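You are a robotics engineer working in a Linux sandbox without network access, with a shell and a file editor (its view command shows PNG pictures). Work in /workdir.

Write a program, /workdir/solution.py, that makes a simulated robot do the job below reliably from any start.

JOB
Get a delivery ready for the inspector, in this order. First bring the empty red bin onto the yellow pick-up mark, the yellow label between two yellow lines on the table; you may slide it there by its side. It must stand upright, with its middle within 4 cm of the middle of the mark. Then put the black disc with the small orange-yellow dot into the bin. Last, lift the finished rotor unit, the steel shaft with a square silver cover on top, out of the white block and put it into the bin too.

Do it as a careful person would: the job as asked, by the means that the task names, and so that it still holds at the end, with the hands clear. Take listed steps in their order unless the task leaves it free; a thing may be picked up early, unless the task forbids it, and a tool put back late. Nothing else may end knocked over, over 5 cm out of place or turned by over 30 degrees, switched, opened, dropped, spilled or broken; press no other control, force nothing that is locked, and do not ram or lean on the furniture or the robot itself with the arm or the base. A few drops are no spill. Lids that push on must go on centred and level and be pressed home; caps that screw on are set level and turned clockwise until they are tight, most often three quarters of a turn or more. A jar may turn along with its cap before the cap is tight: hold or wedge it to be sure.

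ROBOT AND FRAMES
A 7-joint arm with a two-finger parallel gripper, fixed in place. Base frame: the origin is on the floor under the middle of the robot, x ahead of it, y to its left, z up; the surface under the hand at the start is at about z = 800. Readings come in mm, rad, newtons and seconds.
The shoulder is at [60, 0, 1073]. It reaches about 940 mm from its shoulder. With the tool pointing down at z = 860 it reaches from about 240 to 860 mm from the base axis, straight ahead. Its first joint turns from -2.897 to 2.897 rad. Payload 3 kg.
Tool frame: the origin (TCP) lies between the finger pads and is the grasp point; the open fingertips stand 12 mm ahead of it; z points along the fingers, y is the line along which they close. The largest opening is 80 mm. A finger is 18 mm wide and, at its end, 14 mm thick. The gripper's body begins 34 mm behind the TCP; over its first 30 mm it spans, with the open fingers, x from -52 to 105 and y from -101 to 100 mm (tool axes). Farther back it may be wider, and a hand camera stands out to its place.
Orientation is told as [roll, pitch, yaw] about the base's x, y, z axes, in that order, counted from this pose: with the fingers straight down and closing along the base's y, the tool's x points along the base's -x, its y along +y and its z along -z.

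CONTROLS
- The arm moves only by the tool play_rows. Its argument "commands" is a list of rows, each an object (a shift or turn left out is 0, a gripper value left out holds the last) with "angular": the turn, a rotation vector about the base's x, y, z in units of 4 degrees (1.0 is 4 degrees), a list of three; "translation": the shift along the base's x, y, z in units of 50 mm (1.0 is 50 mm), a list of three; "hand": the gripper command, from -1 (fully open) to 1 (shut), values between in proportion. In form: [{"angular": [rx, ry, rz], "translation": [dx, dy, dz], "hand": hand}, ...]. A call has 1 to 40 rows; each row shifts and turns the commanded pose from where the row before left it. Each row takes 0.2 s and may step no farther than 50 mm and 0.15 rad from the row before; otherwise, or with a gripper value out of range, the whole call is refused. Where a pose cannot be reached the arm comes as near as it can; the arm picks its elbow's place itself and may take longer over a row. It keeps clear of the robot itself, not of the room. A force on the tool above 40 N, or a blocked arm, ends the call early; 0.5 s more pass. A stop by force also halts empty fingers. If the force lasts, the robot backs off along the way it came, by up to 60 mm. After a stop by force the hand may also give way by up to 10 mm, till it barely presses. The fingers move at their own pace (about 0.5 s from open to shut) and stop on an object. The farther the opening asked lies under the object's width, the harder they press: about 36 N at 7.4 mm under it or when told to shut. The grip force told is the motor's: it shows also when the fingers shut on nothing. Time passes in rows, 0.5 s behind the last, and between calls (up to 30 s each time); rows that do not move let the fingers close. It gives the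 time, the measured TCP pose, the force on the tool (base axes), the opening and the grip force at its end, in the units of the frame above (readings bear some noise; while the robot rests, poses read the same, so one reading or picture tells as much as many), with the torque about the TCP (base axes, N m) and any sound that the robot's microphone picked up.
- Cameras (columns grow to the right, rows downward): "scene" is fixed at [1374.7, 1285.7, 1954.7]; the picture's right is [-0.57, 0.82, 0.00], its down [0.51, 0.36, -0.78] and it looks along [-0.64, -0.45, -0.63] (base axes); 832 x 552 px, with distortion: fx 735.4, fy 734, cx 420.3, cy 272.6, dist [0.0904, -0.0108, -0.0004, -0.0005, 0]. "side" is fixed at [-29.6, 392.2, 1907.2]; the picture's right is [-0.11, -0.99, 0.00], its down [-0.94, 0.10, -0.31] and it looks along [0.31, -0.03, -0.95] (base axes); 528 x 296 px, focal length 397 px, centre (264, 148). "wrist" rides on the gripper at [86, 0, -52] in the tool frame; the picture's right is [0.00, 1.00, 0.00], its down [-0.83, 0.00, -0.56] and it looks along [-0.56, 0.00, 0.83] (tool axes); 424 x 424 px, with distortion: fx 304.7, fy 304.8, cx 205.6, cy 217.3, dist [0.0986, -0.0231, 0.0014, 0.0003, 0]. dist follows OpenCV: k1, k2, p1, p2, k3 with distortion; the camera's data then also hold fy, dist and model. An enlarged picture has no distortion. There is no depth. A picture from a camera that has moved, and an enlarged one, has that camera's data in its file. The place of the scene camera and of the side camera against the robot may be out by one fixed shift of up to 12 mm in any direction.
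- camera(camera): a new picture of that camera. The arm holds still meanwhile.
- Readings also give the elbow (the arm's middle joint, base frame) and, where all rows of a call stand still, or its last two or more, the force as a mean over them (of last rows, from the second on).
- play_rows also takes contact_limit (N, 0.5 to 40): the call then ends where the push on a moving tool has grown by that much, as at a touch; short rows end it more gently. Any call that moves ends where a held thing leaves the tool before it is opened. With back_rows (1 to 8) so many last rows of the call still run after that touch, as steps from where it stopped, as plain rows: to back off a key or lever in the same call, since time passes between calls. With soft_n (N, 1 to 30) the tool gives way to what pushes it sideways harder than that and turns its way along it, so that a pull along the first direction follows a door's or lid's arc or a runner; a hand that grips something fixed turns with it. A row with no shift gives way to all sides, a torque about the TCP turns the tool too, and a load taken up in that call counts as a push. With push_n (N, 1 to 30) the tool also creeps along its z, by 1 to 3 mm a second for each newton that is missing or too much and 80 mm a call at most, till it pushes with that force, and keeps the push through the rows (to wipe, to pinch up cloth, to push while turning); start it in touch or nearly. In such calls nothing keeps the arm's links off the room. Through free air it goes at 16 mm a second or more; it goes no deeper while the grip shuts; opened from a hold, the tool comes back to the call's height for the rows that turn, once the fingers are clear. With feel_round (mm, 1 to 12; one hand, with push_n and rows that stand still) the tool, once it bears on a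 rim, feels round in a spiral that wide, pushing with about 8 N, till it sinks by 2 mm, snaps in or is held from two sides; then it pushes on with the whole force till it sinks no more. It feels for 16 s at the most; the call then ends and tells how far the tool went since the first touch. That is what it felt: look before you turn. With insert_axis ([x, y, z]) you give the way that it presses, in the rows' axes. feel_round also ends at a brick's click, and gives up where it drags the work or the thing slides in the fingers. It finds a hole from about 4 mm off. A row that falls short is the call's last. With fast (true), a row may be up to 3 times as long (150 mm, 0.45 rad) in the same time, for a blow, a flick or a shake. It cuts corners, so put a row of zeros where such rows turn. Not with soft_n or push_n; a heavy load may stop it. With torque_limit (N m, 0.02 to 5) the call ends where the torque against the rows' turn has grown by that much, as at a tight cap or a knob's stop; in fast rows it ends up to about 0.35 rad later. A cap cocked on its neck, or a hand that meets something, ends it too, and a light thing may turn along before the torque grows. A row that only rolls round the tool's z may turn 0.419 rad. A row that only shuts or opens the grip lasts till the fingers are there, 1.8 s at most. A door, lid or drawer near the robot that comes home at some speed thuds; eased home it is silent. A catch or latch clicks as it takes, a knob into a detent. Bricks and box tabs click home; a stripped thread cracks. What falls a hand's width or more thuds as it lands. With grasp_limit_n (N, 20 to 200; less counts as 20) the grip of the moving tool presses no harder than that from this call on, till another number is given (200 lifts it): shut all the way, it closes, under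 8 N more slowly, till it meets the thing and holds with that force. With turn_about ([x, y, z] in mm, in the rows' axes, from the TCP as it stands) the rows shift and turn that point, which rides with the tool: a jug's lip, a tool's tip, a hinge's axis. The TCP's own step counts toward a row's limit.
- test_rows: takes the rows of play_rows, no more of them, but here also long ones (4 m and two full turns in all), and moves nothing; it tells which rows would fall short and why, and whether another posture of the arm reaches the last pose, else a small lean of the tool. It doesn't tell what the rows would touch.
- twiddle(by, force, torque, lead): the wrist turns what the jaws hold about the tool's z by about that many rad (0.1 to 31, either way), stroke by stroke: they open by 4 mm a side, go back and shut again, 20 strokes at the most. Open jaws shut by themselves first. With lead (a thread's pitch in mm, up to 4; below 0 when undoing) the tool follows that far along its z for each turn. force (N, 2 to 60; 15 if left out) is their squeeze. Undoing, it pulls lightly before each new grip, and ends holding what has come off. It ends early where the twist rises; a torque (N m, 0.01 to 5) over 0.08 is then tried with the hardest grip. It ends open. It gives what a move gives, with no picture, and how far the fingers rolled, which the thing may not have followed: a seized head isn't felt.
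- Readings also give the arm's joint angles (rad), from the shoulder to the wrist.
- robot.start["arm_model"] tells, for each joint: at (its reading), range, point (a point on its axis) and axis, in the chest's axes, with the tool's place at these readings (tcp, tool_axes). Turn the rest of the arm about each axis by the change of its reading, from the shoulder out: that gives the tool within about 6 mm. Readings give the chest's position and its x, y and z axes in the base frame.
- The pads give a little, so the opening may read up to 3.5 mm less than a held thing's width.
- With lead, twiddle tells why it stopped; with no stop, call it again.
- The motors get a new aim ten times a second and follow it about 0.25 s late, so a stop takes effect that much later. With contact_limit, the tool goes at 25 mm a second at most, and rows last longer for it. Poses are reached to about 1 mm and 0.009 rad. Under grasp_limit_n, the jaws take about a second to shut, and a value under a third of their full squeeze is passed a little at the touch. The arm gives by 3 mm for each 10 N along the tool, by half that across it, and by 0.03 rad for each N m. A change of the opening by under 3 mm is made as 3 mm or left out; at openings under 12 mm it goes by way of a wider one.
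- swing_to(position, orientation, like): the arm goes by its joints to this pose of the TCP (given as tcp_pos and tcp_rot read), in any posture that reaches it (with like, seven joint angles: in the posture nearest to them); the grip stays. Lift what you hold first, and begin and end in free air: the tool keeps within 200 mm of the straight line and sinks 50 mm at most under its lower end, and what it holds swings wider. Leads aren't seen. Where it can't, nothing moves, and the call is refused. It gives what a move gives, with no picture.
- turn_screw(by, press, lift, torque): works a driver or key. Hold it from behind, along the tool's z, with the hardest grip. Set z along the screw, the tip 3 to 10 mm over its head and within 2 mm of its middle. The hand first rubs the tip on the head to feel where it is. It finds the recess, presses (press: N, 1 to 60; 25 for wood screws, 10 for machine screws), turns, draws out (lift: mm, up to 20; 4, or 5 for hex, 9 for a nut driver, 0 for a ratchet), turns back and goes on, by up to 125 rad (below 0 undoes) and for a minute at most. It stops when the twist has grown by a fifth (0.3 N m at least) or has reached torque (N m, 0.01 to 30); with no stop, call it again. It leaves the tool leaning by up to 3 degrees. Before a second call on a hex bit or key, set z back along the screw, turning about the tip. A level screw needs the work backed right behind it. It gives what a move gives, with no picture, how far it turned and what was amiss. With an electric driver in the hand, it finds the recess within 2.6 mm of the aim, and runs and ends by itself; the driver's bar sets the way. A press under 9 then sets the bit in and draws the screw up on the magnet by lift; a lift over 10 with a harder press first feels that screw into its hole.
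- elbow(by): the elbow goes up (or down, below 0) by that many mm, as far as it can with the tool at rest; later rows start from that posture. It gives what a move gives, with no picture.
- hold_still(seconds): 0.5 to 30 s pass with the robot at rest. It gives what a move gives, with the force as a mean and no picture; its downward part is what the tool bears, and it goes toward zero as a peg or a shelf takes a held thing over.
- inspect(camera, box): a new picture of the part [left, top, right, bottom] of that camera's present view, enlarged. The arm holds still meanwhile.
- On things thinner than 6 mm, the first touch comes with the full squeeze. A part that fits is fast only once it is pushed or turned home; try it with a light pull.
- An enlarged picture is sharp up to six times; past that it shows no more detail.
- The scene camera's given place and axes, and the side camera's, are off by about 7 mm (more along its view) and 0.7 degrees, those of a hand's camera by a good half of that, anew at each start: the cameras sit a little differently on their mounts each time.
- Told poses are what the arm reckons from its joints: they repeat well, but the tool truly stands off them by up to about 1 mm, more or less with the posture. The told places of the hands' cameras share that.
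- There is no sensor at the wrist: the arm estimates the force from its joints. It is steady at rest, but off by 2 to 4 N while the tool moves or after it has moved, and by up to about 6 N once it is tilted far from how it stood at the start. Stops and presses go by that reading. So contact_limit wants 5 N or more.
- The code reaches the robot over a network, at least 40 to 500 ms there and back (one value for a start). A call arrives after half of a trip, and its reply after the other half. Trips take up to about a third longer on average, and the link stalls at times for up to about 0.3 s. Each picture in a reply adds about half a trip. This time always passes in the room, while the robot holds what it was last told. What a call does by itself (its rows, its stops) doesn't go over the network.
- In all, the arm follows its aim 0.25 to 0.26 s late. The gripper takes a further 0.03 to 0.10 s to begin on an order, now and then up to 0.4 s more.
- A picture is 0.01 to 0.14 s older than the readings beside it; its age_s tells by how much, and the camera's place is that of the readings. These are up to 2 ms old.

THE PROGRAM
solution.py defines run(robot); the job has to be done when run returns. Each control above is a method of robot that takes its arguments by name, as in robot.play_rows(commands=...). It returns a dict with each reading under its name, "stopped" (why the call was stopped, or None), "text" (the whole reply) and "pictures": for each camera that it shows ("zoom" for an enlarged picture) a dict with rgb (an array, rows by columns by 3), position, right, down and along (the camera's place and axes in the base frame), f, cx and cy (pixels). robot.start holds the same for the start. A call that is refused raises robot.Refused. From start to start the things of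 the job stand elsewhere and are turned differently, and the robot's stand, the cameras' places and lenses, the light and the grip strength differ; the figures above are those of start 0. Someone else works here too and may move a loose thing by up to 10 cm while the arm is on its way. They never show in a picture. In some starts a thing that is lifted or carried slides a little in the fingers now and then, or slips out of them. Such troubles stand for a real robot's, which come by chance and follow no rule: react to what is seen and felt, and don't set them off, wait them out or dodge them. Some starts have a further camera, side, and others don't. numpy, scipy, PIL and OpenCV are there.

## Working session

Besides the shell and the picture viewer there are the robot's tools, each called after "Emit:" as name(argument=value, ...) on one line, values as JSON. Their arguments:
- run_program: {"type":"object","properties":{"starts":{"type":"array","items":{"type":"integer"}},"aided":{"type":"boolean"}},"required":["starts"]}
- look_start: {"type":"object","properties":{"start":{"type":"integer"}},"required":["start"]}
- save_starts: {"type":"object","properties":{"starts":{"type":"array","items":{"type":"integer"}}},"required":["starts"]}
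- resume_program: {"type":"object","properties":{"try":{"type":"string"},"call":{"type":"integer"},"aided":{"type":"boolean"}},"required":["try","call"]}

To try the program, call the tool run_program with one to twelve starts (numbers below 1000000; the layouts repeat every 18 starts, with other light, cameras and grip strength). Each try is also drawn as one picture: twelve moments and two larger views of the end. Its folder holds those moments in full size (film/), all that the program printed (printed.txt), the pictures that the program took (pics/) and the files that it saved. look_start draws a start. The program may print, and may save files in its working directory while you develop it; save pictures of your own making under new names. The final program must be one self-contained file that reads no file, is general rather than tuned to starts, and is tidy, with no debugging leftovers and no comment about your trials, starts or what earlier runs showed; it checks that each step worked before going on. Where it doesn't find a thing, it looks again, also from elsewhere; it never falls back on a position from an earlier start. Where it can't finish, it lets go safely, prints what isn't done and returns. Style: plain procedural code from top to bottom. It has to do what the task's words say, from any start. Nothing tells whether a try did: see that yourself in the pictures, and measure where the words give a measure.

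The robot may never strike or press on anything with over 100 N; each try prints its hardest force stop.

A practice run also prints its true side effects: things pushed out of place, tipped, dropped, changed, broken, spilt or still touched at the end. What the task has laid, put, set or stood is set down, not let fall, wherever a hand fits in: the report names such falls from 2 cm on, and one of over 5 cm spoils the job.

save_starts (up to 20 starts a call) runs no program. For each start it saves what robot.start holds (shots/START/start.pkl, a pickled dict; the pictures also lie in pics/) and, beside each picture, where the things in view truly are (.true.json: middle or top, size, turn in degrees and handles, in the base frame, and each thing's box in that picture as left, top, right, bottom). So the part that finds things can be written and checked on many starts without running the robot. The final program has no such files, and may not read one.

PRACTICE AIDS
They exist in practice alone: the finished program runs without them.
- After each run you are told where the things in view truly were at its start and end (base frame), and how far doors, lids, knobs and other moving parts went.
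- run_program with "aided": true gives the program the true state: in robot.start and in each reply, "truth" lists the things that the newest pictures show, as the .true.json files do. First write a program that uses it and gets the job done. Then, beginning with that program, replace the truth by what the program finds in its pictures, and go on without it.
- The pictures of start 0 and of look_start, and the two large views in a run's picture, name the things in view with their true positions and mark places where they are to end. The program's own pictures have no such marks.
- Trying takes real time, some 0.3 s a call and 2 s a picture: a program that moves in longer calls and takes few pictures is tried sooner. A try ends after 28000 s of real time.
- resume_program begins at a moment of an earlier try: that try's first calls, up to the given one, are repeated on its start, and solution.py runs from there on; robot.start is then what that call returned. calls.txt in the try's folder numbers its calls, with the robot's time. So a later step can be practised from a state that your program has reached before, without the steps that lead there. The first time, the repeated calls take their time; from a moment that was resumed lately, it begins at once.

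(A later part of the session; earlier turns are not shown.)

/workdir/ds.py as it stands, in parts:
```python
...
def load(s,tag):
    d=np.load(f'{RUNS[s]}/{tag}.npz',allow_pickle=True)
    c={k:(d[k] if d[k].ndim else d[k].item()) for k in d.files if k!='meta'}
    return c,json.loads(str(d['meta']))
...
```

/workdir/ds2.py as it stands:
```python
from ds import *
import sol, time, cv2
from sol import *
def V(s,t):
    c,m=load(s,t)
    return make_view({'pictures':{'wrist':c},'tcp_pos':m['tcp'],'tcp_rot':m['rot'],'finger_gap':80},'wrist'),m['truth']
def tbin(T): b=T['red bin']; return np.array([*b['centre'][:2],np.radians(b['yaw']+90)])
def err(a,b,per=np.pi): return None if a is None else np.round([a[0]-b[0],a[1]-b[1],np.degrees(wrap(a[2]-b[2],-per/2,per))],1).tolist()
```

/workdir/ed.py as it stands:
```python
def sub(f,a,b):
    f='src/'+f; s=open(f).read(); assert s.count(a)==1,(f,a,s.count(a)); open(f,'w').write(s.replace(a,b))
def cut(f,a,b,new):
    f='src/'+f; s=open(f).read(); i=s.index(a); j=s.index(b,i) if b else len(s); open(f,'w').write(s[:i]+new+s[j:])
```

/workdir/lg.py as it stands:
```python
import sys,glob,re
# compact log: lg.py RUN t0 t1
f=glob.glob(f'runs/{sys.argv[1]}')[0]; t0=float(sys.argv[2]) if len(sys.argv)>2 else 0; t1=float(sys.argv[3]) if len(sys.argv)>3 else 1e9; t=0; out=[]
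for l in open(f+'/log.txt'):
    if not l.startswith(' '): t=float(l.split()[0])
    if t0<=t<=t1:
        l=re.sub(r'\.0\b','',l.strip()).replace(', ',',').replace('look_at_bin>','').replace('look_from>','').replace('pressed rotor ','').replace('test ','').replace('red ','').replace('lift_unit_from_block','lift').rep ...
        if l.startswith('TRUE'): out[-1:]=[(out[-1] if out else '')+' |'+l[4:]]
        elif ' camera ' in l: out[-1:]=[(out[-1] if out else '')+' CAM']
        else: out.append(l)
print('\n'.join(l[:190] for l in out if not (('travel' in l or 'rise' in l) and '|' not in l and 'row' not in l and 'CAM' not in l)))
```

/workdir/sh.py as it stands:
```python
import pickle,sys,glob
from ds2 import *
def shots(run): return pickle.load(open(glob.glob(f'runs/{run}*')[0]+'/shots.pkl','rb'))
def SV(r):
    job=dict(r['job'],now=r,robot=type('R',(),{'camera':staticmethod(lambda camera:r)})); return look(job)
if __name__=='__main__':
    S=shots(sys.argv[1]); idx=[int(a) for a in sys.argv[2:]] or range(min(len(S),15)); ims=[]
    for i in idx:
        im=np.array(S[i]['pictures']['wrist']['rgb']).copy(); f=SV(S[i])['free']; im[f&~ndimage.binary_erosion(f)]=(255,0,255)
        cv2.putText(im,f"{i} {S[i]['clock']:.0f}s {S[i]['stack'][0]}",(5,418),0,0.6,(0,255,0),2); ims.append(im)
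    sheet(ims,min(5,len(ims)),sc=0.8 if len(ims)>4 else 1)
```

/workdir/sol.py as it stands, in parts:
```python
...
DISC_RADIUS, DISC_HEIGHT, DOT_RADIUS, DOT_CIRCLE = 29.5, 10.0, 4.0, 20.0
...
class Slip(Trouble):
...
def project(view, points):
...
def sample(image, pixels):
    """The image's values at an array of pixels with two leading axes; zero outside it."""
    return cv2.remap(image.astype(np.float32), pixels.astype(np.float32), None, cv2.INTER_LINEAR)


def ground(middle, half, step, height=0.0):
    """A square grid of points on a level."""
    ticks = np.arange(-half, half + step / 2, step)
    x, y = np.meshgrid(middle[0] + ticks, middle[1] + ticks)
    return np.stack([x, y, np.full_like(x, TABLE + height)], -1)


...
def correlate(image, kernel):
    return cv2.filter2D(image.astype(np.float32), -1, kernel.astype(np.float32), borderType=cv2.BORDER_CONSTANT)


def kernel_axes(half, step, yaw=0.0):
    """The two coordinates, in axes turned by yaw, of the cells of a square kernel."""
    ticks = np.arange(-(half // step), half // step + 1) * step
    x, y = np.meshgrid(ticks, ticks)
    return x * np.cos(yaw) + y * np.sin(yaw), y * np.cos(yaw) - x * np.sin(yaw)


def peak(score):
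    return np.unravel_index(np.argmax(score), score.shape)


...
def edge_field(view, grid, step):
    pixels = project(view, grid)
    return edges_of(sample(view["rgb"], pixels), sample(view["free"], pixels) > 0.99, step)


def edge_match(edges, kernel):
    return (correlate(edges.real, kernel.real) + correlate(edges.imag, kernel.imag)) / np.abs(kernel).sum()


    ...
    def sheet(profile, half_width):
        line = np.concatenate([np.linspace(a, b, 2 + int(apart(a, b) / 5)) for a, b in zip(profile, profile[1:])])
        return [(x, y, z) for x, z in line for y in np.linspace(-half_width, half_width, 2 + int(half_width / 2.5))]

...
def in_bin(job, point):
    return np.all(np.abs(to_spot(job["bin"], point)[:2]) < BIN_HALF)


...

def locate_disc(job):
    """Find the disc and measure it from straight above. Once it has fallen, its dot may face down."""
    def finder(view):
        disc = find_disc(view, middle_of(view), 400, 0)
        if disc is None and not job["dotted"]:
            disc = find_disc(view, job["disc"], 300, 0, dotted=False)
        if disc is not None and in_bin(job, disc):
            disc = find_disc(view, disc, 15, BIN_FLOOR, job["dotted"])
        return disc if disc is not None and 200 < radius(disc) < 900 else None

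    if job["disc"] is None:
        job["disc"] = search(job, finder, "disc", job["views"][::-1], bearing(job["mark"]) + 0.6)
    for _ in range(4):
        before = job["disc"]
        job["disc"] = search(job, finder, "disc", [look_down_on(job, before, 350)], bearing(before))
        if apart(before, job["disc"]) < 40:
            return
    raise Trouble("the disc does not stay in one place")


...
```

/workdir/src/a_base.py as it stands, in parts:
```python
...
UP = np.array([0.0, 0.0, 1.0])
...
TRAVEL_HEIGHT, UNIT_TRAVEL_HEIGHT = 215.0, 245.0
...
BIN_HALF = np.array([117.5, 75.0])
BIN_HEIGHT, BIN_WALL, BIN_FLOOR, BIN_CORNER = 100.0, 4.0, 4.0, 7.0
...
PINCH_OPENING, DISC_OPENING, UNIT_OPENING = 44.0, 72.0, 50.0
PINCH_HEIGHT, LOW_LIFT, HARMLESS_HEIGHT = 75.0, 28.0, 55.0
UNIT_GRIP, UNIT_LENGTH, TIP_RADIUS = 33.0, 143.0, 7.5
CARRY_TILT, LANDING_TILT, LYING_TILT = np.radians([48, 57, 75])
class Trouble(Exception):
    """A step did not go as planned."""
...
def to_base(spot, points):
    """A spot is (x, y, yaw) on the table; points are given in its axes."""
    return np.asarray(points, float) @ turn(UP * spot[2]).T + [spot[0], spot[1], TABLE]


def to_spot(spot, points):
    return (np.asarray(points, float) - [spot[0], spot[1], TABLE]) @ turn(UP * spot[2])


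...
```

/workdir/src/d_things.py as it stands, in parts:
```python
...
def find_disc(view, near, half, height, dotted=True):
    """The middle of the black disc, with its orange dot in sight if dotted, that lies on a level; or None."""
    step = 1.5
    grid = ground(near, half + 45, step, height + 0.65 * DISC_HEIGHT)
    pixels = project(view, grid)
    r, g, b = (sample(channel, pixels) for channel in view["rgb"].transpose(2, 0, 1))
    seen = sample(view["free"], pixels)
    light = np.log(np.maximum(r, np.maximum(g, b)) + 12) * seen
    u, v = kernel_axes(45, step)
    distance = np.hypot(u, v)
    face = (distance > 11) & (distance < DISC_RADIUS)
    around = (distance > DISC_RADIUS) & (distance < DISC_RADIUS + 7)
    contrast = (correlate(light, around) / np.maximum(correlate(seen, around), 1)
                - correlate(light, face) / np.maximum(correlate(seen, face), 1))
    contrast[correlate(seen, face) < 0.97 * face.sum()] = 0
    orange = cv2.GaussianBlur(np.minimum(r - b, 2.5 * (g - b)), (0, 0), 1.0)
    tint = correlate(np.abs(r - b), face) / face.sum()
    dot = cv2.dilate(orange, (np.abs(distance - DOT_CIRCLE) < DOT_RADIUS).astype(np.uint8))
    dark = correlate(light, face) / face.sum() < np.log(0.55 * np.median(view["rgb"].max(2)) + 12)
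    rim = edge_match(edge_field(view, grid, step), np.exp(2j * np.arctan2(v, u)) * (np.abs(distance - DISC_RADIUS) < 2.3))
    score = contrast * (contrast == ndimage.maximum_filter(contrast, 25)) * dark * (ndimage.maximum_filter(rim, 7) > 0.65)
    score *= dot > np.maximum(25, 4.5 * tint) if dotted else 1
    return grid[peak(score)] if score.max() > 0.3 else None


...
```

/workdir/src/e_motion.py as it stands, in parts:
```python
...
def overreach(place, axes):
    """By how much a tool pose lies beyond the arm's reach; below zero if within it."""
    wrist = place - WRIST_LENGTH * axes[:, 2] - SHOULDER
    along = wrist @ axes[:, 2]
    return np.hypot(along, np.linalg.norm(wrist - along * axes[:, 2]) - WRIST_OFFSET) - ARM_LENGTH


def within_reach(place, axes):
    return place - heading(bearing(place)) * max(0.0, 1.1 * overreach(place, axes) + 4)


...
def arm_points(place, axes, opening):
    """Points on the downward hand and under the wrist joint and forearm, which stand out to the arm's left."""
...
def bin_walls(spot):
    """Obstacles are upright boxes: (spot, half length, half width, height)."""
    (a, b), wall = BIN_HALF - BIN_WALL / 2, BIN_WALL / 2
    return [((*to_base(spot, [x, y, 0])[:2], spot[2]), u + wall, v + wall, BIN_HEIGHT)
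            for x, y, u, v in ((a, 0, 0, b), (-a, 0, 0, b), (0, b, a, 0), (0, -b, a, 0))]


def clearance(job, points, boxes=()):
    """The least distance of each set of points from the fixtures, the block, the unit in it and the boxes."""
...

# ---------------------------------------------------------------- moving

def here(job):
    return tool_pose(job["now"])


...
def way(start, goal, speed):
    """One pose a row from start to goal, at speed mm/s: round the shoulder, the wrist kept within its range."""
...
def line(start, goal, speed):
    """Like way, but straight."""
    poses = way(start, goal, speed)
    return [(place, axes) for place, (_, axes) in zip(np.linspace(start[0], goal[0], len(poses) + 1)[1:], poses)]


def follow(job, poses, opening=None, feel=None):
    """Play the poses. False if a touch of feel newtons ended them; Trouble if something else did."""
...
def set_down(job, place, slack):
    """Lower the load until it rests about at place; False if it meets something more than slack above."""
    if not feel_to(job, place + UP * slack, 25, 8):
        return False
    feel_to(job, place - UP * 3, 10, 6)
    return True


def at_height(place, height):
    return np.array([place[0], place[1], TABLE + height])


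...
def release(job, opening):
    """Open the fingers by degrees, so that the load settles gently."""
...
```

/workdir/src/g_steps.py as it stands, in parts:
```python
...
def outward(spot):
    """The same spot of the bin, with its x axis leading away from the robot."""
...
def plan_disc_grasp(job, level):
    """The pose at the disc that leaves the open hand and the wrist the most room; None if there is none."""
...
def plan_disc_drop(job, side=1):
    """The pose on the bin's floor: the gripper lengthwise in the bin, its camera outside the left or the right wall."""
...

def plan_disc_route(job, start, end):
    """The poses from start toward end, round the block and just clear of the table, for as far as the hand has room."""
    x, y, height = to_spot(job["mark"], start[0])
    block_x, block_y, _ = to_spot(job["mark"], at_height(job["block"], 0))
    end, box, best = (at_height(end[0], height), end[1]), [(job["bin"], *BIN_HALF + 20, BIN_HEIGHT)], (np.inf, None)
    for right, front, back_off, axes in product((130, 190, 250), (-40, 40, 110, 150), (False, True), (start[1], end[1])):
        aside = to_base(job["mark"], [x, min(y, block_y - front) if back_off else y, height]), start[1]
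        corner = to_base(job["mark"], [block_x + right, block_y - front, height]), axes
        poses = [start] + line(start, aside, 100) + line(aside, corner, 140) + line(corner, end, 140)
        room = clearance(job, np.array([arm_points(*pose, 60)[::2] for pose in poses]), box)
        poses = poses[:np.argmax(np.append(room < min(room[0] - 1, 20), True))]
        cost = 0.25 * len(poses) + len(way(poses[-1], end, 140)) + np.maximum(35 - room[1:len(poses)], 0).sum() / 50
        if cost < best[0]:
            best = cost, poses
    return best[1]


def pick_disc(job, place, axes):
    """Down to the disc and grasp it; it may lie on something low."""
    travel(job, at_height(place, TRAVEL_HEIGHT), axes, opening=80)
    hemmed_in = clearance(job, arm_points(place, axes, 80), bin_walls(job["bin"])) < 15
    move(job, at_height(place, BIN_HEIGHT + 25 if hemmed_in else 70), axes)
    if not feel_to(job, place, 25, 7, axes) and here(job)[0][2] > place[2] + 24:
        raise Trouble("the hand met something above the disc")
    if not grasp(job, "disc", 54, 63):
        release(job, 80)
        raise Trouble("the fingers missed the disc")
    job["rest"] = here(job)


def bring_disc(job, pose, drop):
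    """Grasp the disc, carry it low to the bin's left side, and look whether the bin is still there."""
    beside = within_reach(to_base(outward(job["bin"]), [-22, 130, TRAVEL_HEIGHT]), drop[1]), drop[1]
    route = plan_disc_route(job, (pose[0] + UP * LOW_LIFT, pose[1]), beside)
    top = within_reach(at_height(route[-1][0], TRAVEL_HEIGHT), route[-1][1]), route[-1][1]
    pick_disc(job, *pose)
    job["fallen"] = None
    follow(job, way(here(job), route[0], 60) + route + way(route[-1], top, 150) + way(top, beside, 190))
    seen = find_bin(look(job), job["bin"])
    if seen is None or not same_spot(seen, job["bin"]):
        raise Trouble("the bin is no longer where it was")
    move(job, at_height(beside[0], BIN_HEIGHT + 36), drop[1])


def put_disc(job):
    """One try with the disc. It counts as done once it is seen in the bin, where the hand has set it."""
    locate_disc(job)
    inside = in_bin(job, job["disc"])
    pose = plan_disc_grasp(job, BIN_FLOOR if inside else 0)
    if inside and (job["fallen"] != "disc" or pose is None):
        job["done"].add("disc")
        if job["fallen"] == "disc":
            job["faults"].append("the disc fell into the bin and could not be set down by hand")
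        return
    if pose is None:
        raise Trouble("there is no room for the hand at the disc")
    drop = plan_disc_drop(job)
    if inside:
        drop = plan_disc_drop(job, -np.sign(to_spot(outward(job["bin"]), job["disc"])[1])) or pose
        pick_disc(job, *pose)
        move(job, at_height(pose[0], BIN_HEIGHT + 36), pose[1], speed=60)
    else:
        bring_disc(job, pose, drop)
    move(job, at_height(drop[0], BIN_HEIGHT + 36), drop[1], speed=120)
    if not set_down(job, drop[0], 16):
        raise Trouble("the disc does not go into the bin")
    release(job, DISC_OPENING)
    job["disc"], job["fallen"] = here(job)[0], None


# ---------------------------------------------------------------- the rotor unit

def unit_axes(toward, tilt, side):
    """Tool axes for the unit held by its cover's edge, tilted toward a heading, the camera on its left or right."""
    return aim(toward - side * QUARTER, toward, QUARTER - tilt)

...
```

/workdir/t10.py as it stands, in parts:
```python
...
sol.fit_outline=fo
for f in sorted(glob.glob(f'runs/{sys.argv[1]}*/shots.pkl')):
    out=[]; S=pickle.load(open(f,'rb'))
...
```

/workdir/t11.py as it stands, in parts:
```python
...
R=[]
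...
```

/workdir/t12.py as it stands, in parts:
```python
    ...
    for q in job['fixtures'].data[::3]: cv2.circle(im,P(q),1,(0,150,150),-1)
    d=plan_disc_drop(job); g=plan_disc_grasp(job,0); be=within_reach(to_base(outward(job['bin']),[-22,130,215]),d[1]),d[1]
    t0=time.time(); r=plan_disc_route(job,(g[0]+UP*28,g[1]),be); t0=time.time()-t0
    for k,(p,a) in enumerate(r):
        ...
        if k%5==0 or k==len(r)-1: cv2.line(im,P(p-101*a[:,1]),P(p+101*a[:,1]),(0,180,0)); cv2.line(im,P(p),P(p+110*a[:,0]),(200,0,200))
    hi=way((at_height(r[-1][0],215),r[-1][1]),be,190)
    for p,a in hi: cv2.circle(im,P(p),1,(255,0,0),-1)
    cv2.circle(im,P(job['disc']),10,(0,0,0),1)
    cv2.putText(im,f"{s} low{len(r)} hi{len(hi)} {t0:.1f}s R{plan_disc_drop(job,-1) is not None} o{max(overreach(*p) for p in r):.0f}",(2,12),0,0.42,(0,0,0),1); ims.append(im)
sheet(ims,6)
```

Emit:
run_program(starts=[18,19,20,21,22,23], aided=true)

```text
start 18: the program ran to its end; ended at 151 s after 66 calls; force stops 0; side effects: none; picture: runs/028_start18/film.png
truly, at the start (base frame, mm): red bin middle [327.0, 630.0, 850.0], turned -42.0 degrees; yellow pick-up mark top [546.0, 602.0, 800.0], turned -45.0 degrees; test disc middle [211.0, 284.0, 806.0], turned 129.0 degrees; pressed rotor unit middle [110.0, 635.0, 886.0], turned -45.0 degrees; back cover of the pressed unit middle [110.0, 635.0, 949.0], turned to 0.0 degrees (shut 0.0, open 360.0); white unit stand middle [110.0, 635.0, 834.0], turned -45.0 degrees
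truly, at the end (base frame, mm): red bin middle [541.0, 601.0, 850.0], turned -44.0 degrees; yellow pick-up mark top [546.0, 602.0, 800.0], turned -45.0 degrees; test disc middle [522.0, 625.0, 810.0], turned 99.0 degrees; pressed rotor unit middle [547.0, 580.0, 831.0], turned -144.0 degrees; arbor press ram middle [643.0, 361.0, 1123.0], slid to 0.0 (shut 0.0, open 39.0); arbor press lever middle [680.0, 333.0, 1228.0], turned to -0.0 degrees (shut 0.0, open 90.0); back cover of the pressed unit middle [590.0, 625.0, 846.0], turned to 5.2 degrees (shut 0.0, open 360.0)
truly, parts that move: back cover of the pressed unit turns from 0 (shut) to 360 (open) degrees: 0 at the start, 0 to 5.2 on the way, 5.2 at the end; arbor press ram slides from 0 (shut) to 39 (open) mm: 0 at the start, 0 to 0 on the way, 0 at the end; arbor press lever turns from 0 (shut) to 90 (open) degrees: -0 at the start, -0 to -0 on the way, -0 at the end; red emergency stop slides from 0 (shut) to 8 (open) mm: 0 at the start, 0 to 0 on the way, 0 at the end; press power switch turns from 0 (shut) to 90 (open) degrees: 90 at the start, 90 to 90 on the way, 90 at the end; counter reset button slides from 0 (shut) to 4 (open) mm: -0 at the start, -0 to -0 on the way, -0 at the end; press button slides from 0 (shut) to 4 (open) mm: -0 at the start, -0 to -0 on the way, -0 at the end; back button slides from 0 (shut) to 4 (open) mm: -0 at the start, -0 to -0 on the way, -0 at the end
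Done: the bin is on the mark, with the disc and the unit in it.

start 19: the program ran to its end; ended at 191 s after 86 calls; force stops 0; side effects: none; picture: runs/028_start19/film.png
truly, at the start (base frame, mm): red bin middle [676.0, 140.0, 850.0], turned -6.0 degrees; yellow pick-up mark top [812.0, -10.0, 800.0], turned -90.0 degrees; test disc middle [422.0, 553.0, 806.0], turned 146.0 degrees; pressed rotor unit middle [527.0, 424.0, 886.0], turned -90.0 degrees; back cover of the pressed unit middle [527.0, 424.0, 949.0], turned to 0.0 degrees (shut 0.0, open 360.0); bench scale middle [460.0, -91.0, 809.0], turned -90.0 degrees; bench scale tare button middle [374.0, -146.0, 819.0], slid to -0.0 (shut 0.0, open 2.0); white unit stand middle [527.0, 424.0, 834.0], turned -90.0 degrees
truly, at the end (base frame, mm): red bin middle [811.0, -11.0, 850.0], turned -90.0 degrees; yellow pick-up mark top [812.0, -10.0, 800.0], turned -90.0 degrees; test disc middle [813.0, 19.0, 810.0], turned 72.0 degrees; pressed rotor unit middle [800.0, -26.0, 831.0], turned 165.0 degrees; arbor press ram middle [710.0, -250.0, 1123.0], slid to 0.0 (shut 0.0, open 39.0); back cover of the pressed unit middle [861.0, -27.0, 846.0], turned to 6.4 degrees (shut 0.0, open 360.0); bench scale middle [460.0, -91.0, 809.0], turned -90.0 degrees
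truly, parts that move: back cover of the pressed unit turns from 0 (shut) to 360 (open) degrees: 0 at the start, 0 to 6.5 on the way, 6.4 at the end; bench scale tare button slides from 0 (shut) to 2 (open) mm: -0 at the start, -0 to -0 on the way, -0 at the end; arbor press ram slides from 0 (shut) to 39 (open) mm: 0 at the start, 0 to 0 on the way, 0 at the end; red emergency stop slides from 0 (shut) to 8 (open) mm: 0 at the start, 0 to 0 on the way, 0 at the end; press power switch turns from 0 (shut) to 90 (open) degrees: 90 at the start, 90 to 90 on the way, 90 at the end; counter reset button slides from 0 (shut) to 4 (open) mm: -0 at the start, -0 to -0 on the way, -0 at the end; press button slides from 0 (shut) to 4 (open) mm: -0 at the start, -0 to -0 on the way, -0 at the end; back button slides from 0 (shut) to 4 (open) mm: -0 at the start, -0 to -0 on the way, -0 at the end
Trouble: the disc slipped out of the fingers.
Done: the bin is on the mark, with the disc and the unit in it.

start 20: the program ran to its end; ended at 464 s after 204 calls; force stops 0; side effects: none; picture: runs/028_start20/film.png
truly, at the start (base frame, mm): red bin middle [306.0, 552.0, 850.0], turned -120.0 degrees; yellow pick-up mark top [617.0, 602.0, 800.0], turned -45.0 degrees; test disc middle [25.0, 611.0, 806.0], turned 136.0 degrees; pressed rotor unit middle [144.0, 672.0, 886.0], turned -45.0 degrees; back cover of the pressed unit middle [144.0, 672.0, 949.0], turned to 0.0 degrees (shut 0.0, open 360.0); white unit stand middle [144.0, 672.0, 834.0], turned -45.0 degrees; red emergency stop middle [226.0, 785.0, 858.0], slid to 0.0 (shut 0.0, open 8.0); press power switch middle [160.0, 796.0, 844.0], turned to 90.0 degrees (shut 0.0, open 90.0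); bench scale middle [460.0, 261.0, 809.0], turned -45.0 degrees
truly, at the end (base frame, mm): red bin middle [601.0, 582.0, 850.0], turned 134.0 degrees; yellow pick-up mark top [617.0, 602.0, 800.0], turned -45.0 degrees; test disc middle [409.0, 869.0, 805.0], turned -101.0 degrees; pressed rotor unit middle [144.0, 672.0, 886.0], turned -45.0 degrees; gauge probe middle [738.0, -31.0, 955.0], slid to -0.0 (shut 0.0, open 60.0)
truly, parts that move: back cover of the pressed unit turns from 0 (shut) to 360 (open) degrees: 0 at the start, 0 to 0 on the way, 0 at the end; red emergency stop slides from 0 (shut) to 8 (open) mm: 0 at the start, 0 to 0 on the way, 0 at the end; press power switch turns from 0 (shut) to 90 (open) degrees: 90 at the start, 90 to 90 on the way, 90 at the end; arbor press ram slides from 0 (shut) to 39 (open) mm: 0 at the start, 0 to 0 on the way, 0 at the end; bench scale tare button slides from 0 (shut) to 2 (open) mm: -0 at the start, -0 to -0 on the way, -0 at the end; arbor press lever turns from 0 (shut) to 90 (open) degrees: -0 at the start, -0 to -0 on the way, -0 at the end; counter reset button slides from 0 (shut) to 4 (open) mm: -0 at the start, -0 to -0 on the way, -0 at the end; gauge probe slides from 0 (shut) to 60 (open) mm: -0 at the start, -0 to -0 on the way, -0 at the end
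Trouble: the fingers missed the bin's wall.
Trouble: the disc slipped out of the fingers.
Trouble: the fingers missed the disc.
Trouble: the disc is nowhere to be seen.
Trouble: the disc is nowhere to be seen.
Trouble: the disc is nowhere to be seen.
Trouble: the disc is nowhere to be seen.
Trouble: the disc is nowhere to be seen.
Not done: the disc is not in the bin; the rotor unit is not in the bin.

start 21: the program ran to its end; ended at 160 s after 72 calls; force stops 0; side effects: none; picture: runs/028_start21/film.png
truly, at the start (base frame, mm): red bin middle [313.0, 281.0, 850.0], turned 178.0 degrees; yellow pick-up mark top [581.0, 567.0, 800.0], turned -45.0 degrees; test disc middle [83.0, 429.0, 806.0], turned -174.0 degrees; pressed rotor unit middle [206.0, 539.0, 886.0], turned -45.0 degrees; back cover of the pressed unit middle [206.0, 539.0, 949.0], turned to 0.0 degrees (shut 0.0, open 360.0); white unit stand middle [206.0, 539.0, 834.0], turned -45.0 degrees; press power switch middle [124.0, 761.0, 844.0], turned to 90.0 degrees (shut 0.0, open 90.0); red emergency stop middle [191.0, 750.0, 858.0], slid to 0.0 (shut 0.0, open 8.0); counter reset button middle [86.0, 793.0, 839.0], slid to -0.0 (shut 0.0, open 4.0)
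truly, at the end (base frame, mm): red bin middle [583.0, 567.0, 850.0], turned 135.0 degrees; yellow pick-up mark top [581.0, 567.0, 800.0], turned -45.0 degrees; test disc middle [563.0, 590.0, 810.0], turned 126.0 degrees; pressed rotor unit middle [587.0, 547.0, 831.0], turned -125.0 degrees; arbor press ram middle [679.0, 325.0, 1123.0], slid to 0.0 (shut 0.0, open 39.0); arbor press lever middle [715.0, 298.0, 1228.0], turned to -0.0 degrees (shut 0.0, open 90.0); back cover of the pressed unit middle [631.0, 589.0, 846.0], turned to 0.5 degrees (shut 0.0, open 360.0)
truly, parts that move: back cover of the pressed unit turns from 0 (shut) to 360 (open) degrees: 0 at the start, -1.9 to 0.5 on the way, 0.5 at the end; press power switch turns from 0 (shut) to 90 (open) degrees: 90 at the start, 90 to 90 on the way, 90 at the end; red emergency stop slides from 0 (shut) to 8 (open) mm: 0 at the start, 0 to 0 on the way, 0 at the end; counter reset button slides from 0 (shut) to 4 (open) mm: -0 at the start, -0 to -0 on the way, -0 at the end; arbor press ram slides from 0 (shut) to 39 (open) mm: 0 at the start, 0 to 0 on the way, 0 at the end; arbor press lever turns from 0 (shut) to 90 (open) degrees: -0 at the start, -0 to -0 on the way, -0 at the end; press button slides from 0 (shut) to 4 (open) mm: -0 at the start, -0 to -0 on the way, -0 at the end; back button slides from 0 (shut) to 4 (open) mm: -0 at the start, -0 to -0 on the way, -0 at the end
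Done: the bin is on the mark, with the disc and the unit in it.

start 22: the program ran to its end; ended at 197 s after 85 calls; force stops 0; side effects: none; picture: runs/028_start22/film.png
truly, at the start (base frame, mm): red bin middle [396.0, 246.0, 850.0], turned -15.0 degrees; yellow pick-up mark top [812.0, 40.0, 800.0], turned -90.0 degrees; test disc middle [396.0, 580.0, 806.0], turned 13.0 degrees; pressed rotor unit middle [527.0, 472.0, 886.0], turned -90.0 degrees; arbor press ram middle [710.0, -200.0, 1123.0], slid to 0.0 (shut 0.0, open 39.0); arbor press lever middle [716.0, -245.0, 1228.0], turned to -0.0 degrees (shut 0.0, open 90.0); bench scale middle [460.0, -43.0, 809.0], turned -90.0 degrees; bench scale tare button middle [374.0, -98.0, 819.0], slid to -0.0 (shut 0.0, open 2.0)
truly, at the end (base frame, mm): red bin middle [812.0, 38.0, 850.0], turned -90.0 degrees; yellow pick-up mark top [812.0, 40.0, 800.0], turned -90.0 degrees; test disc middle [815.0, 68.0, 810.0], turned -64.0 degrees; pressed rotor unit middle [801.0, 22.0, 831.0], turned 166.0 degrees; arbor press ram middle [710.0, -200.0, 1123.0], slid to 0.0 (shut 0.0, open 39.0); arbor press lever middle [716.0, -245.0, 1228.0], turned to -0.0 degrees (shut 0.0, open 90.0); back cover of the pressed unit middle [863.0, 21.0, 846.0], turned to 6.0 degrees (shut 0.0, open 360.0); bench scale middle [460.0, -43.0, 809.0], turned -90.0 degrees
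truly, parts that move: arbor press ram slides from 0 (shut) to 39 (open) mm: 0 at the start, 0 to 0 on the way, 0 at the end; arbor press lever turns from 0 (shut) to 90 (open) degrees: -0 at the start, -0 to -0 on the way, -0 at the end; bench scale tare button slides from 0 (shut) to 2 (open) mm: -0 at the start, -0 to -0 on the way, -0 at the end; back cover of the pressed unit turns from 0 (shut) to 360 (open) degrees: 0 at the start, 0 to 6 on the way, 6 at the end; red emergency stop slides from 0 (shut) to 8 (open) mm: 0 at the start, 0 to 0 on the way, 0 at the end; press button slides from 0 (shut) to 4 (open) mm: -0 at the start, -0 to -0 on the way, -0 at the end; back button slides from 0 (shut) to 4 (open) mm: -0 at the start, -0 to -0 on the way, -0 at the end; counter reset button slides from 0 (shut) to 4 (open) mm: -0 at the start, -0 to -0 on the way, -0 at the end
Trouble: the fingers missed the disc.
Done: the bin is on the mark, with the disc and the unit in it.

start 23: the program ran to its end; ended at 463 s after 195 calls; force stops 0; side effects: none; picture: runs/028_start23/film.png
truly, at the start (base frame, mm): red bin middle [475.0, 412.0, 850.0], turned 11.0 degrees; yellow pick-up mark top [617.0, 602.0, 800.0], turned -45.0 degrees; test disc middle [187.0, 491.0, 806.0], turned 134.0 degrees; pressed rotor unit middle [268.0, 548.0, 886.0], turned -45.0 degrees; arbor press ram middle [714.0, 361.0, 1123.0], slid to 0.0 (shut 0.0, open 39.0); arbor press lever middle [751.0, 333.0, 1228.0], turned to -0.0 degrees (shut 0.0, open 90.0); bench scale middle [585.0, 136.0, 809.0], turned -45.0 degrees; bench scale tare button middle [563.0, 37.0, 819.0], slid to -0.0 (shut 0.0, open 2.0)
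truly, at the end (base frame, mm): red bin middle [597.0, 586.0, 850.0], turned -45.0 degrees; yellow pick-up mark top [617.0, 602.0, 800.0], turned -45.0 degrees; test disc middle [579.0, 610.0, 810.0], turned 45.0 degrees; pressed rotor unit middle [268.0, 548.0, 886.0], turned -45.0 degrees
truly, parts that move: arbor press ram slides from 0 (shut) to 39 (open) mm: 0 at the start, 0 to 0 on the way, 0 at the end; arbor press lever turns from 0 (shut) to 90 (open) degrees: -0 at the start, -0 to -0 on the way, -0 at the end; bench scale tare button slides from 0 (shut) to 2 (open) mm: -0 at the start, -0 to -0 on the way, -0 at the end; back cover of the pressed unit turns from 0 (shut) to 360 (open) degrees: 0 at the start, 0 to 0 on the way, 0 at the end; red emergency stop slides from 0 (shut) to 8 (open) mm: 0 at the start, 0 to 0 on the way, 0 at the end; gauge measure button slides from 0 (shut) to 4 (open) mm: -0 at the start, -0 to -0 on the way, -0 at the end; balancer lid turns from 0 (shut) to 95 (open) degrees: -0 at the start, -0 to -0 on the way, -0 at the end; balancer spindle turns from 0 (shut) to 360 (open) degrees: 0 at the start, 0 to 0 on the way, 0 at the end
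Trouble: the disc is nowhere to be seen.
Trouble: the disc is nowhere to be seen.
Trouble: the disc is nowhere to be seen.
Trouble: the disc is nowhere to be seen.
Trouble: the disc is nowhere to be seen.
Not done: the disc is not in the bin; the rotor unit is not in the bin.
```

```bash
cd /workdir; python lg.py 028_start20 85 200 | cut -c1-170 | head -40; python - <<'P'
from sh import *
ims=[]
for run,t0 in (('028_start20',100),('028_start23',95)):
    S=pickle.load(open(f'runs/{run}/shots.pkl','rb')); L=[(i,s) for i,s in enumerate(S) if s['clock']>t0 and 'look_down_on' in s['stack']][:3 if run[-1]=='0' else 1]
    print([(i,s['clock']) for i,s in L]); ims+=[np.array(s['pictures']['wrist']['rgb']).copy() for i,s in L]
sheet(ims,4)
P
```

```text
88.6 Ldisc>travel 19 p[328,589,1059] F[2.2,0.5,1.7] g80/0 q0 | disc [372,680,804] -101 179 CAM | disc [373,682,804] -101 178
90.4 Ldisc>travel 3 p[324,671,1059] F[1.7,-0.7,1.9] g80/0 q0.1 | disc [376,697,804] -101 178 CAM | disc [376,698,804] -101 179
97.5 bring_disc>pick_disc>travel 26 p[378,699,1014] F[1.1,-0.6,2.6] g80/0 q-0.2 | disc [388,761,804] -101 179
99.1 bring_disc>pick_disc 4 p[376,699,870] F[1.6,-0.3,0.1] g80/0 q-0.2 | disc [391,775,804] -101 179
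102.1 bring_disc>pick_disc>feel_to 12 p[378,699,814] F[1.2,0.2,2.6] g80/0 q-0.1 | disc [396,802,804] -101 179
103.4 bring_disc>pick_disc>grasp 1 p[378,699,814] F[1.1,-0.1,1.6] g0/28 q-0.1 | disc [398,813,804] -101 178
104.6 bring_disc>pick_disc>release 1 p[378,699,814] F[1,-0.1,1.6] g79.6/0 q-0.1 | disc [400,824,804] -101 179
107.2 let_go>rise 10 p[378,699,925] F[1.7,-0.6,-0.5] g79.6/0 q-0.1 | disc [405,848,804] -101 179
108.5 let_go>rise 3 p[378,699,1015] F[1,-1.5,0.8] g79.6/0 q-0.1 | disc [407,859,804] -101 179
110.9 Lbin>travel 9 p[516,489,1175] F[1,-0.7,1.8] g79.6/0 q-0.1 | disc [409,869,805] -101 177 CAM
115.7 Ldisc>travel 19 p[320,673,1059] F[2.2,0.4,1.4] g79.6/0 q0.1 CAM
118.2 Ldisc>search>travel 6 p[258,536,1230] F[0.5,-0.6,1.9] g79.6/0 q0.1 CAM
122.8 Ldisc>search>travel 17 p[240,395,1244] F[1.4,0.6,1.9] g79.6/0 q-0 CAM
128.1 Ldisc>search>travel 21 p[-24,566,1229] F[0,-1.1,1.8] g79.6/0 q0.4 CAM
132.9 Ldisc>search>travel 17 p[29,433,1245] F[1.2,0.4,0] g79.6/0 q0.2 CAM
137 Ldisc>search>travel 15 p[490,375,1228] F[1.1,1.4,0.4] g79.6/0 q-0.1 CAM
141.8 Ldisc>search>travel 17 p[407,261,1245] F[2.4,1.9,1.3] g79.6/0 q-0.2 CAM
149.1 Ldisc>search>straighten swing_to p[-55,560,1227] F[0.8,0.2,1.5] g79.6/0 q0.3 CAM
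153.8 Ldisc>search>travel 17 p[4,429,1244] F[1.6,-0.5,0.8] g79.6/0 q0.1 CAM
159.8 Ldisc>search>travel 23 p[618,124,1228] F[2.4,1.4,-0.7] g79.6/0 q-0.4 CAM
164.4 Ldisc>search>travel 17 p[490,62,1245] F[1.6,0.6,0.6] g79.6/0 q-0.4 CAM
170.4 Ldisc>search>straighten swing_to p[609,-160,1229] F[2.1,1,0.2] g79.6/0 q0.1 CAM
174.9 Ldisc>search>travel 17 p[466,-151,1244] F[2.5,-0.8,1.2] g79.6/0 q0 CAM
182.2 Lbin>straighten swing_to p[517,488,1176] F[1.3,0.9,0] g79.6/0 q0.1 CAM
187 Ldisc>travel 19 p[320,673,1059] F[2.8,0.4,1.8] g79.6/0 q0.3 CAM
189.6 Ldisc>search>travel 6 p[258,536,1229] F[0.2,0.8,2] g79.6/0 q0.3 CAM
194.2 Ldisc>search>travel 17 p[239,396,1244] F[2.2,0.1,0.5] g79.6/0 q0.2 CAM
[(12, 115.7), (26, 187.0), (40, 259.7)]
[(9, 104.4)]
```

View /workdir/v/a.png

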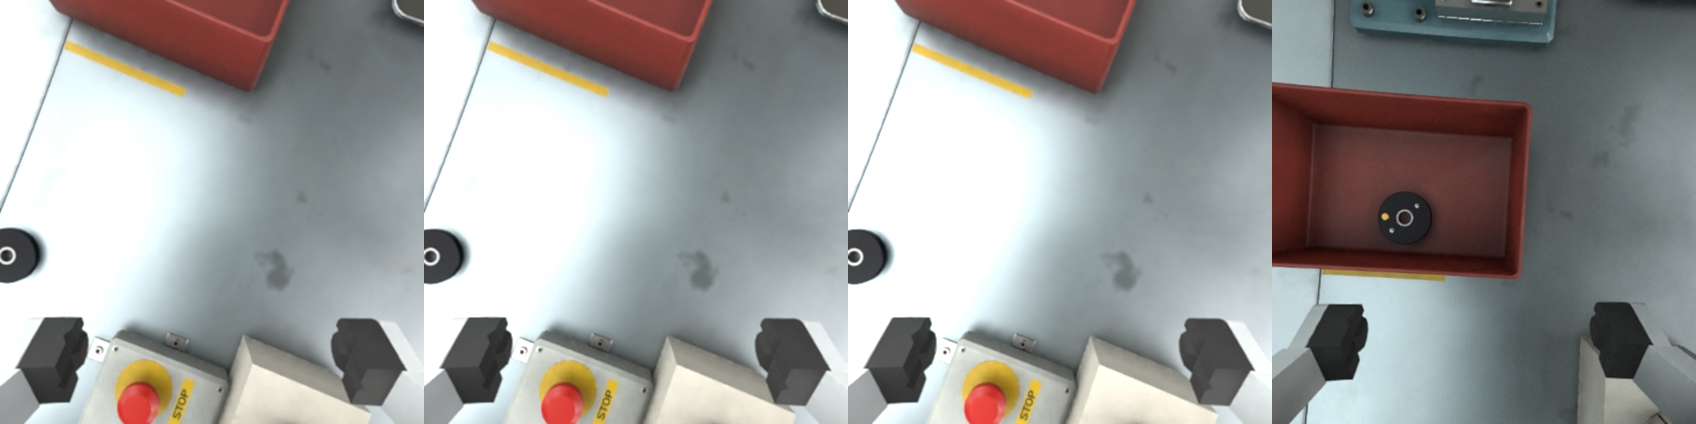

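```bash
cd /workdir && python lg.py 028_start20 70 89 | cut -c1-190; python slips.py 028; cat > t13.py <<'E'
from sh import *
import sys
def parts(view,near,height):
    step = 1.5; half=6
    grid = ground(near, half + 45, step, height + 0.65 * DISC_HEIGHT)
    pixels = project(view, grid)
    r, g, b = (sample(channel, pixels) for channel in view["rgb"].transpose(2, 0, 1))
    seen = sample(view["free"], pixels)
    light = np.log(np.maximum(r, np.maximum(g, b)) + 12) * seen
    u, v = kernel_axes(45, step); distance = np.hypot(u, v)
    face = (distance > 11) & (distance < DISC_RADIUS); around = (distance > DISC_RADIUS) & (distance < DISC_RADIUS + 7)
    contrast = (correlate(light, around) / np.maximum(correlate(seen, around), 1) - correlate(light, face) / np.maximum(correlate(seen, face), 1))
    c=contrast.shape[0]//2; m=np.zeros_like(contrast); m[c-5:c+6,c-5:c+6]=1; pk=peak(contrast*m)
    orange = cv2.GaussianBlur(np.minimum(r - b, 2.5 * (g - b)), (0, 0), 1.0)
    tint = correlate(np.abs(r - b), face) / face.sum()
    dot = cv2.dilate(orange, (np.abs(distance - DOT_CIRCLE) < DOT_RADIUS).astype(np.uint8))
    dark = (np.exp(correlate(light, face) / face.sum())-12)/np.median(view["rgb"].max(2))
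    rim = ndimage.maximum_filter(edge_match(edge_field(view, grid, step), np.exp(2j * np.arctan2(v, u)) * (np.abs(distance - DISC_RADIUS) < 2.3)),7)
    return f"con{contrast[pk]:.2f} dark{dark[pk]:.2f} rim{rim[pk]:.2f} dot{dot[pk]:.0f}/{tint[pk]:.0f}"
for f in sorted(glob.glob(f'runs/{sys.argv[1]}*/shots.pkl')):
    T=None; out=[]
    for i,s in enumerate(pickle.load(open(f,'rb'))):
        for t in (s['truth']['things'] if isinstance(s['truth'],dict) else s['truth']):
            if t['name']=='test disc': T=t
        if 'locate_disc' in s['stack'] and 'look_down_on' in s['stack'] and T and len(out)<3:
            out.append(f"{i}{'B' if T['centre'][2]>808 else ''} "+parts(SV(s),T['centre'],4 if T['centre'][2]>808 else 0))
    print(f[9:-10],' | '.join(out))
E
python t13.py 028
```

```text
70.3 bring_disc>pick_disc 4 p[28,612,871] F[1.1,-1.2,0.5] g79.8/0 q0
73.3 bring_disc>pick_disc>feel_to 12 p[28,612,813] F[1.4,0.1,1.4] g79.8/0 q0
74.9 bring_disc>pick_disc>grasp 1 p[28,612,813] F[1.3,0.3,1.3] g58.6/39 q0 | disc [26,611,806] 136 0
81.5 bring_disc 36 p[366,570,1014] F[1,-1.2,2] g0/31 q-0.2 row 31: the held thing left the tool; the commande  heard: thud | disc [360,617,804] -101 179
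83.8 Lbin>travel 8 p[516,490,1175] F[1.5,-0.5,0.6] g80/0 q-0.2 | disc [364,637,804] -101 178 CAM | disc [364,638,804] -101 178
88.6 Ldisc>travel 19 p[328,589,1059] F[2.2,0.5,1.7] g80/0 q0 | disc [372,680,804] -101 179 CAM | disc [373,682,804] -101 178
bin grasps 6 slips 0
    
disc grasps 7 slips 2
    028/20 t6.6 d395 z214; 028/19 t6.7 d440 z41
unit0 grasps 4 slips 0
    
unit1 grasps 0 slips 0
    
start18 5 con1.19 dark0.12 rim0.96 dot82/4 | 8B con0.56 dark0.19 rim0.98 dot78/3
start19 6 con1.45 dark0.09 rim0.97 dot79/4 | 8 con1.38 dark0.09 rim0.96 dot85/4 | 9 con1.41 dark0.09 rim0.96 dot77/4
start20 7 con1.37 dark0.16 rim0.99 dot115/5 | 9 con1.10 dark0.41 rim0.98 dot-10/6 | 10 con1.20 dark0.32 rim0.99 dot-8/5
start21 6 con1.48 dark0.10 rim0.98 dot61/4 | 9B con0.42 dark0.31 rim0.95 dot75/6
start22 5 con1.36 dark0.12 rim0.98 dot81/4 | 7 con1.33 dark0.11 rim0.97 dot75/4 | 8 con1.36 dark0.12 rim0.97 dot77/4
start23 6 con1.33 dark0.09 rim0.97 dot70/3 | 9B con0.31 dark0.41 rim0.96 dot107/6 | 23B con0.31 dark0.40 rim0.96 dot99/6
```

```bash
cd /workdir && python - <<'P'
from ed import *
sub('d_things.py','np.log(0.55 * np.median','np.log(0.75 * np.median')
sub('d_things.py','(ndimage.maximum_filter(rim, 7) > 0.65)','(ndimage.maximum_filter(rim, 7) > 0.7)')
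sub('d_things.py','if score.max() > 0.3 else None','if score.max() > 0.1 else None')
cut('g_steps.py','def plan_disc_route','def pick_disc','''def plan_low_route(job, start, end):
    """The poses from start toward end, round the block and just clear of the table, for as far as the hand has room."""
    x, y, height = to_spot(job["mark"], start[0])
    block_x, block_y, _ = to_spot(job["mark"], at_height(job["block"], 0))
    end, box, best = (at_height(end[0], height), end[1]), [(job["bin"], *BIN_HALF, BIN_HEIGHT)], (np.inf, None)
    for right, front, back_off, axes in product((130, 190, 250), (-40, 40, 110, 150), (False, True), (start[1], end[1])):
        aside = to_base(job["mark"], [x, min(y, block_y - front) if back_off else y, height]), start[1]
        corner = to_base(job["mark"], [block_x + right, block_y - front, height]), axes
        poses = [start] + line(start, aside, 100) + line(aside, corner, 150) + line(corner, end, 150)
        room = room_along(job, poses, box)
        poses = poses[:np.argmax(np.append(room < min(room[0] - 1, 20), True))]
        cost = 0.2 * len(poses) + len(way(poses[-1], end, 150)) + np.maximum(35 - room[1:len(poses)], 0).sum() / 60
        if cost < best[0]:
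            best = cost, poses
    return best[1]


def plan_disc_route(job, pose, drop):
    """The poses from the grasp to above the drop: never higher than need be, so that a slip does little harm."""
    beside = to_base(outward(job["bin"]), [-10, 150, 0])
    low = plan_low_route(job, (pose[0] + UP * LOW_LIFT, pose[1]), (beside, drop[1]))
    for height in (CROSSING_HEIGHT, 170, TRAVEL_HEIGHT):
        top, end = (at_height(low[-1][0], height), low[-1][1]), (at_height(beside, height), drop[1])
        high = line(low[-1], top, 150) + line(top, end, 190)
        if room_along(job, line(top, end, 100)).min() > 15:
            break
    over = at_height(drop[0], CROSSING_HEIGHT), drop[1]
    return low + [(within_reach(*pose), pose[1]) for pose in high] + line(end, over, 150)


''')
sub('e_motion.py','''# ---------------------------------------------------------------- moving
''','''def room_along(job, poses, boxes=()):
    """The clearance of the hand, shut on the disc, in each pose."""
    return clearance(job, np.array([arm_points(*pose, 2 * DISC_RADIUS)[::2] for pose in poses]), boxes)


# ---------------------------------------------------------------- moving
''')
sub('a_base.py','''PINCH_HEIGHT, LOW_LIFT, HARMLESS_HEIGHT = 75.0, 28.0, 55.0
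''','''PINCH_HEIGHT, LOW_LIFT, CROSSING_HEIGHT, HARMLESS_HEIGHT = 75.0, 28.0, 130.0, 62.0
''')
cut('g_steps.py','def bring_disc','# ---------------------------------------------------------------- the rotor unit','''def put_disc(job):
    """One try with the disc. It counts as done once it is seen in the bin, where the hand has set it."""
    locate_disc(job)
    inside = in_bin(job, job["disc"])
    pose = plan_disc_grasp(job, BIN_FLOOR if inside else 0)
    if inside and (job["fallen"] != "disc" or pose is None):
        job["done"].add("disc")
        if job["fallen"] == "disc":
            job["faults"].append("the disc fell into the bin and could not be set down by hand")
        return
    if pose is None:
        raise Trouble("there is no room for the hand at the disc")
    if inside:
        drop = plan_disc_drop(job, -np.sign(to_spot(outward(job["bin"]), job["disc"])[1])) or pose
        top, over = at_height(pose[0], CROSSING_HEIGHT), at_height(drop[0], CROSSING_HEIGHT)
        route = [pose] + line(pose, (top, pose[1]), 60) + line((top, pose[1]), (top, drop[1]), 190)
        route += line(route[-1], (over, drop[1]), 150)
    else:
        drop = plan_disc_drop(job)
        route = plan_disc_route(job, pose, drop)
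    pick_disc(job, *pose)
    job["fallen"] = "disc" if inside else None
    sink = [route[-1]] + line(route[-1], (at_height(drop[0], HARMLESS_HEIGHT - 1), drop[1]), 50)
    follow(job, line(here(job), route[0], 60) + route + sink)
    if not set_down(job, drop[0], 16):
        raise Trouble("the disc does not go into the bin")
    release(job, DISC_OPENING)
    job["disc"], job["fallen"] = here(job)[0], None


''')
s=open('t12.py').read()
s=s.replace("be=within_reach(to_base(outward(job['bin']),[-22,130,215]),d[1]),d[1]","").replace("r=plan_disc_route(job,(g[0]+UP*28,g[1]),be)","R=plan_disc_route(job,g,d); r=[p for p in R if p[0][2]<860]").replace("hi=way((at_height(r[-1][0],215),r[-1][1]),be,190)","hi=R[len(r):]").replace("R{plan_disc_drop(job,-1) is not None} o{max(overreach(*p) for p in r):.0f}","z{max(p[2] for p,_ in R)-800:.0f} o{max(overreach(*p) for p in R):.0f} c{room_along(job,R[3:],bin_walls(job['bin'])).min():.0f} s{max(np.linalg.norm(a[0]-b[0]) for a,b in zip(R,R[1:])):.0f}")
open('t12.py','w').write(s)
P
./build.sh; python t12.py
```

```text
(no output)
```

```bash
cd /workdir && ls && wc -l src/*.py
```

```text
body.py
body_collect.py
body_unit1.py
body_unitD.py
build.sh
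dev.py
drops.sh
ds.py
ds2.py
ed.py
fd.py
fk.py
lg.py
lib.py
lst.py
mont.py
mounts.pkl
pics
rep.py
runs
sh.py
shots
slips.py
sol.py
solution.py
src
src_bak1
src_bak2
start0
t1.py
t10.py
t11.py
t12.py
t13.py
t2.py
t3.py
t4.py
t5.py
t6.py
t7.py
t8.py
t9.py
v
x1.py
x2.py
x3.py
x4.py
   96 src/a_base.py
   82 src/b_pictures.py
   71 src/c_bin.py
  202 src/d_things.py
  211 src/e_motion.py
  136 src/f_look.py
  321 src/g_steps.py
   82 src/h_job.py
 1201 total
```

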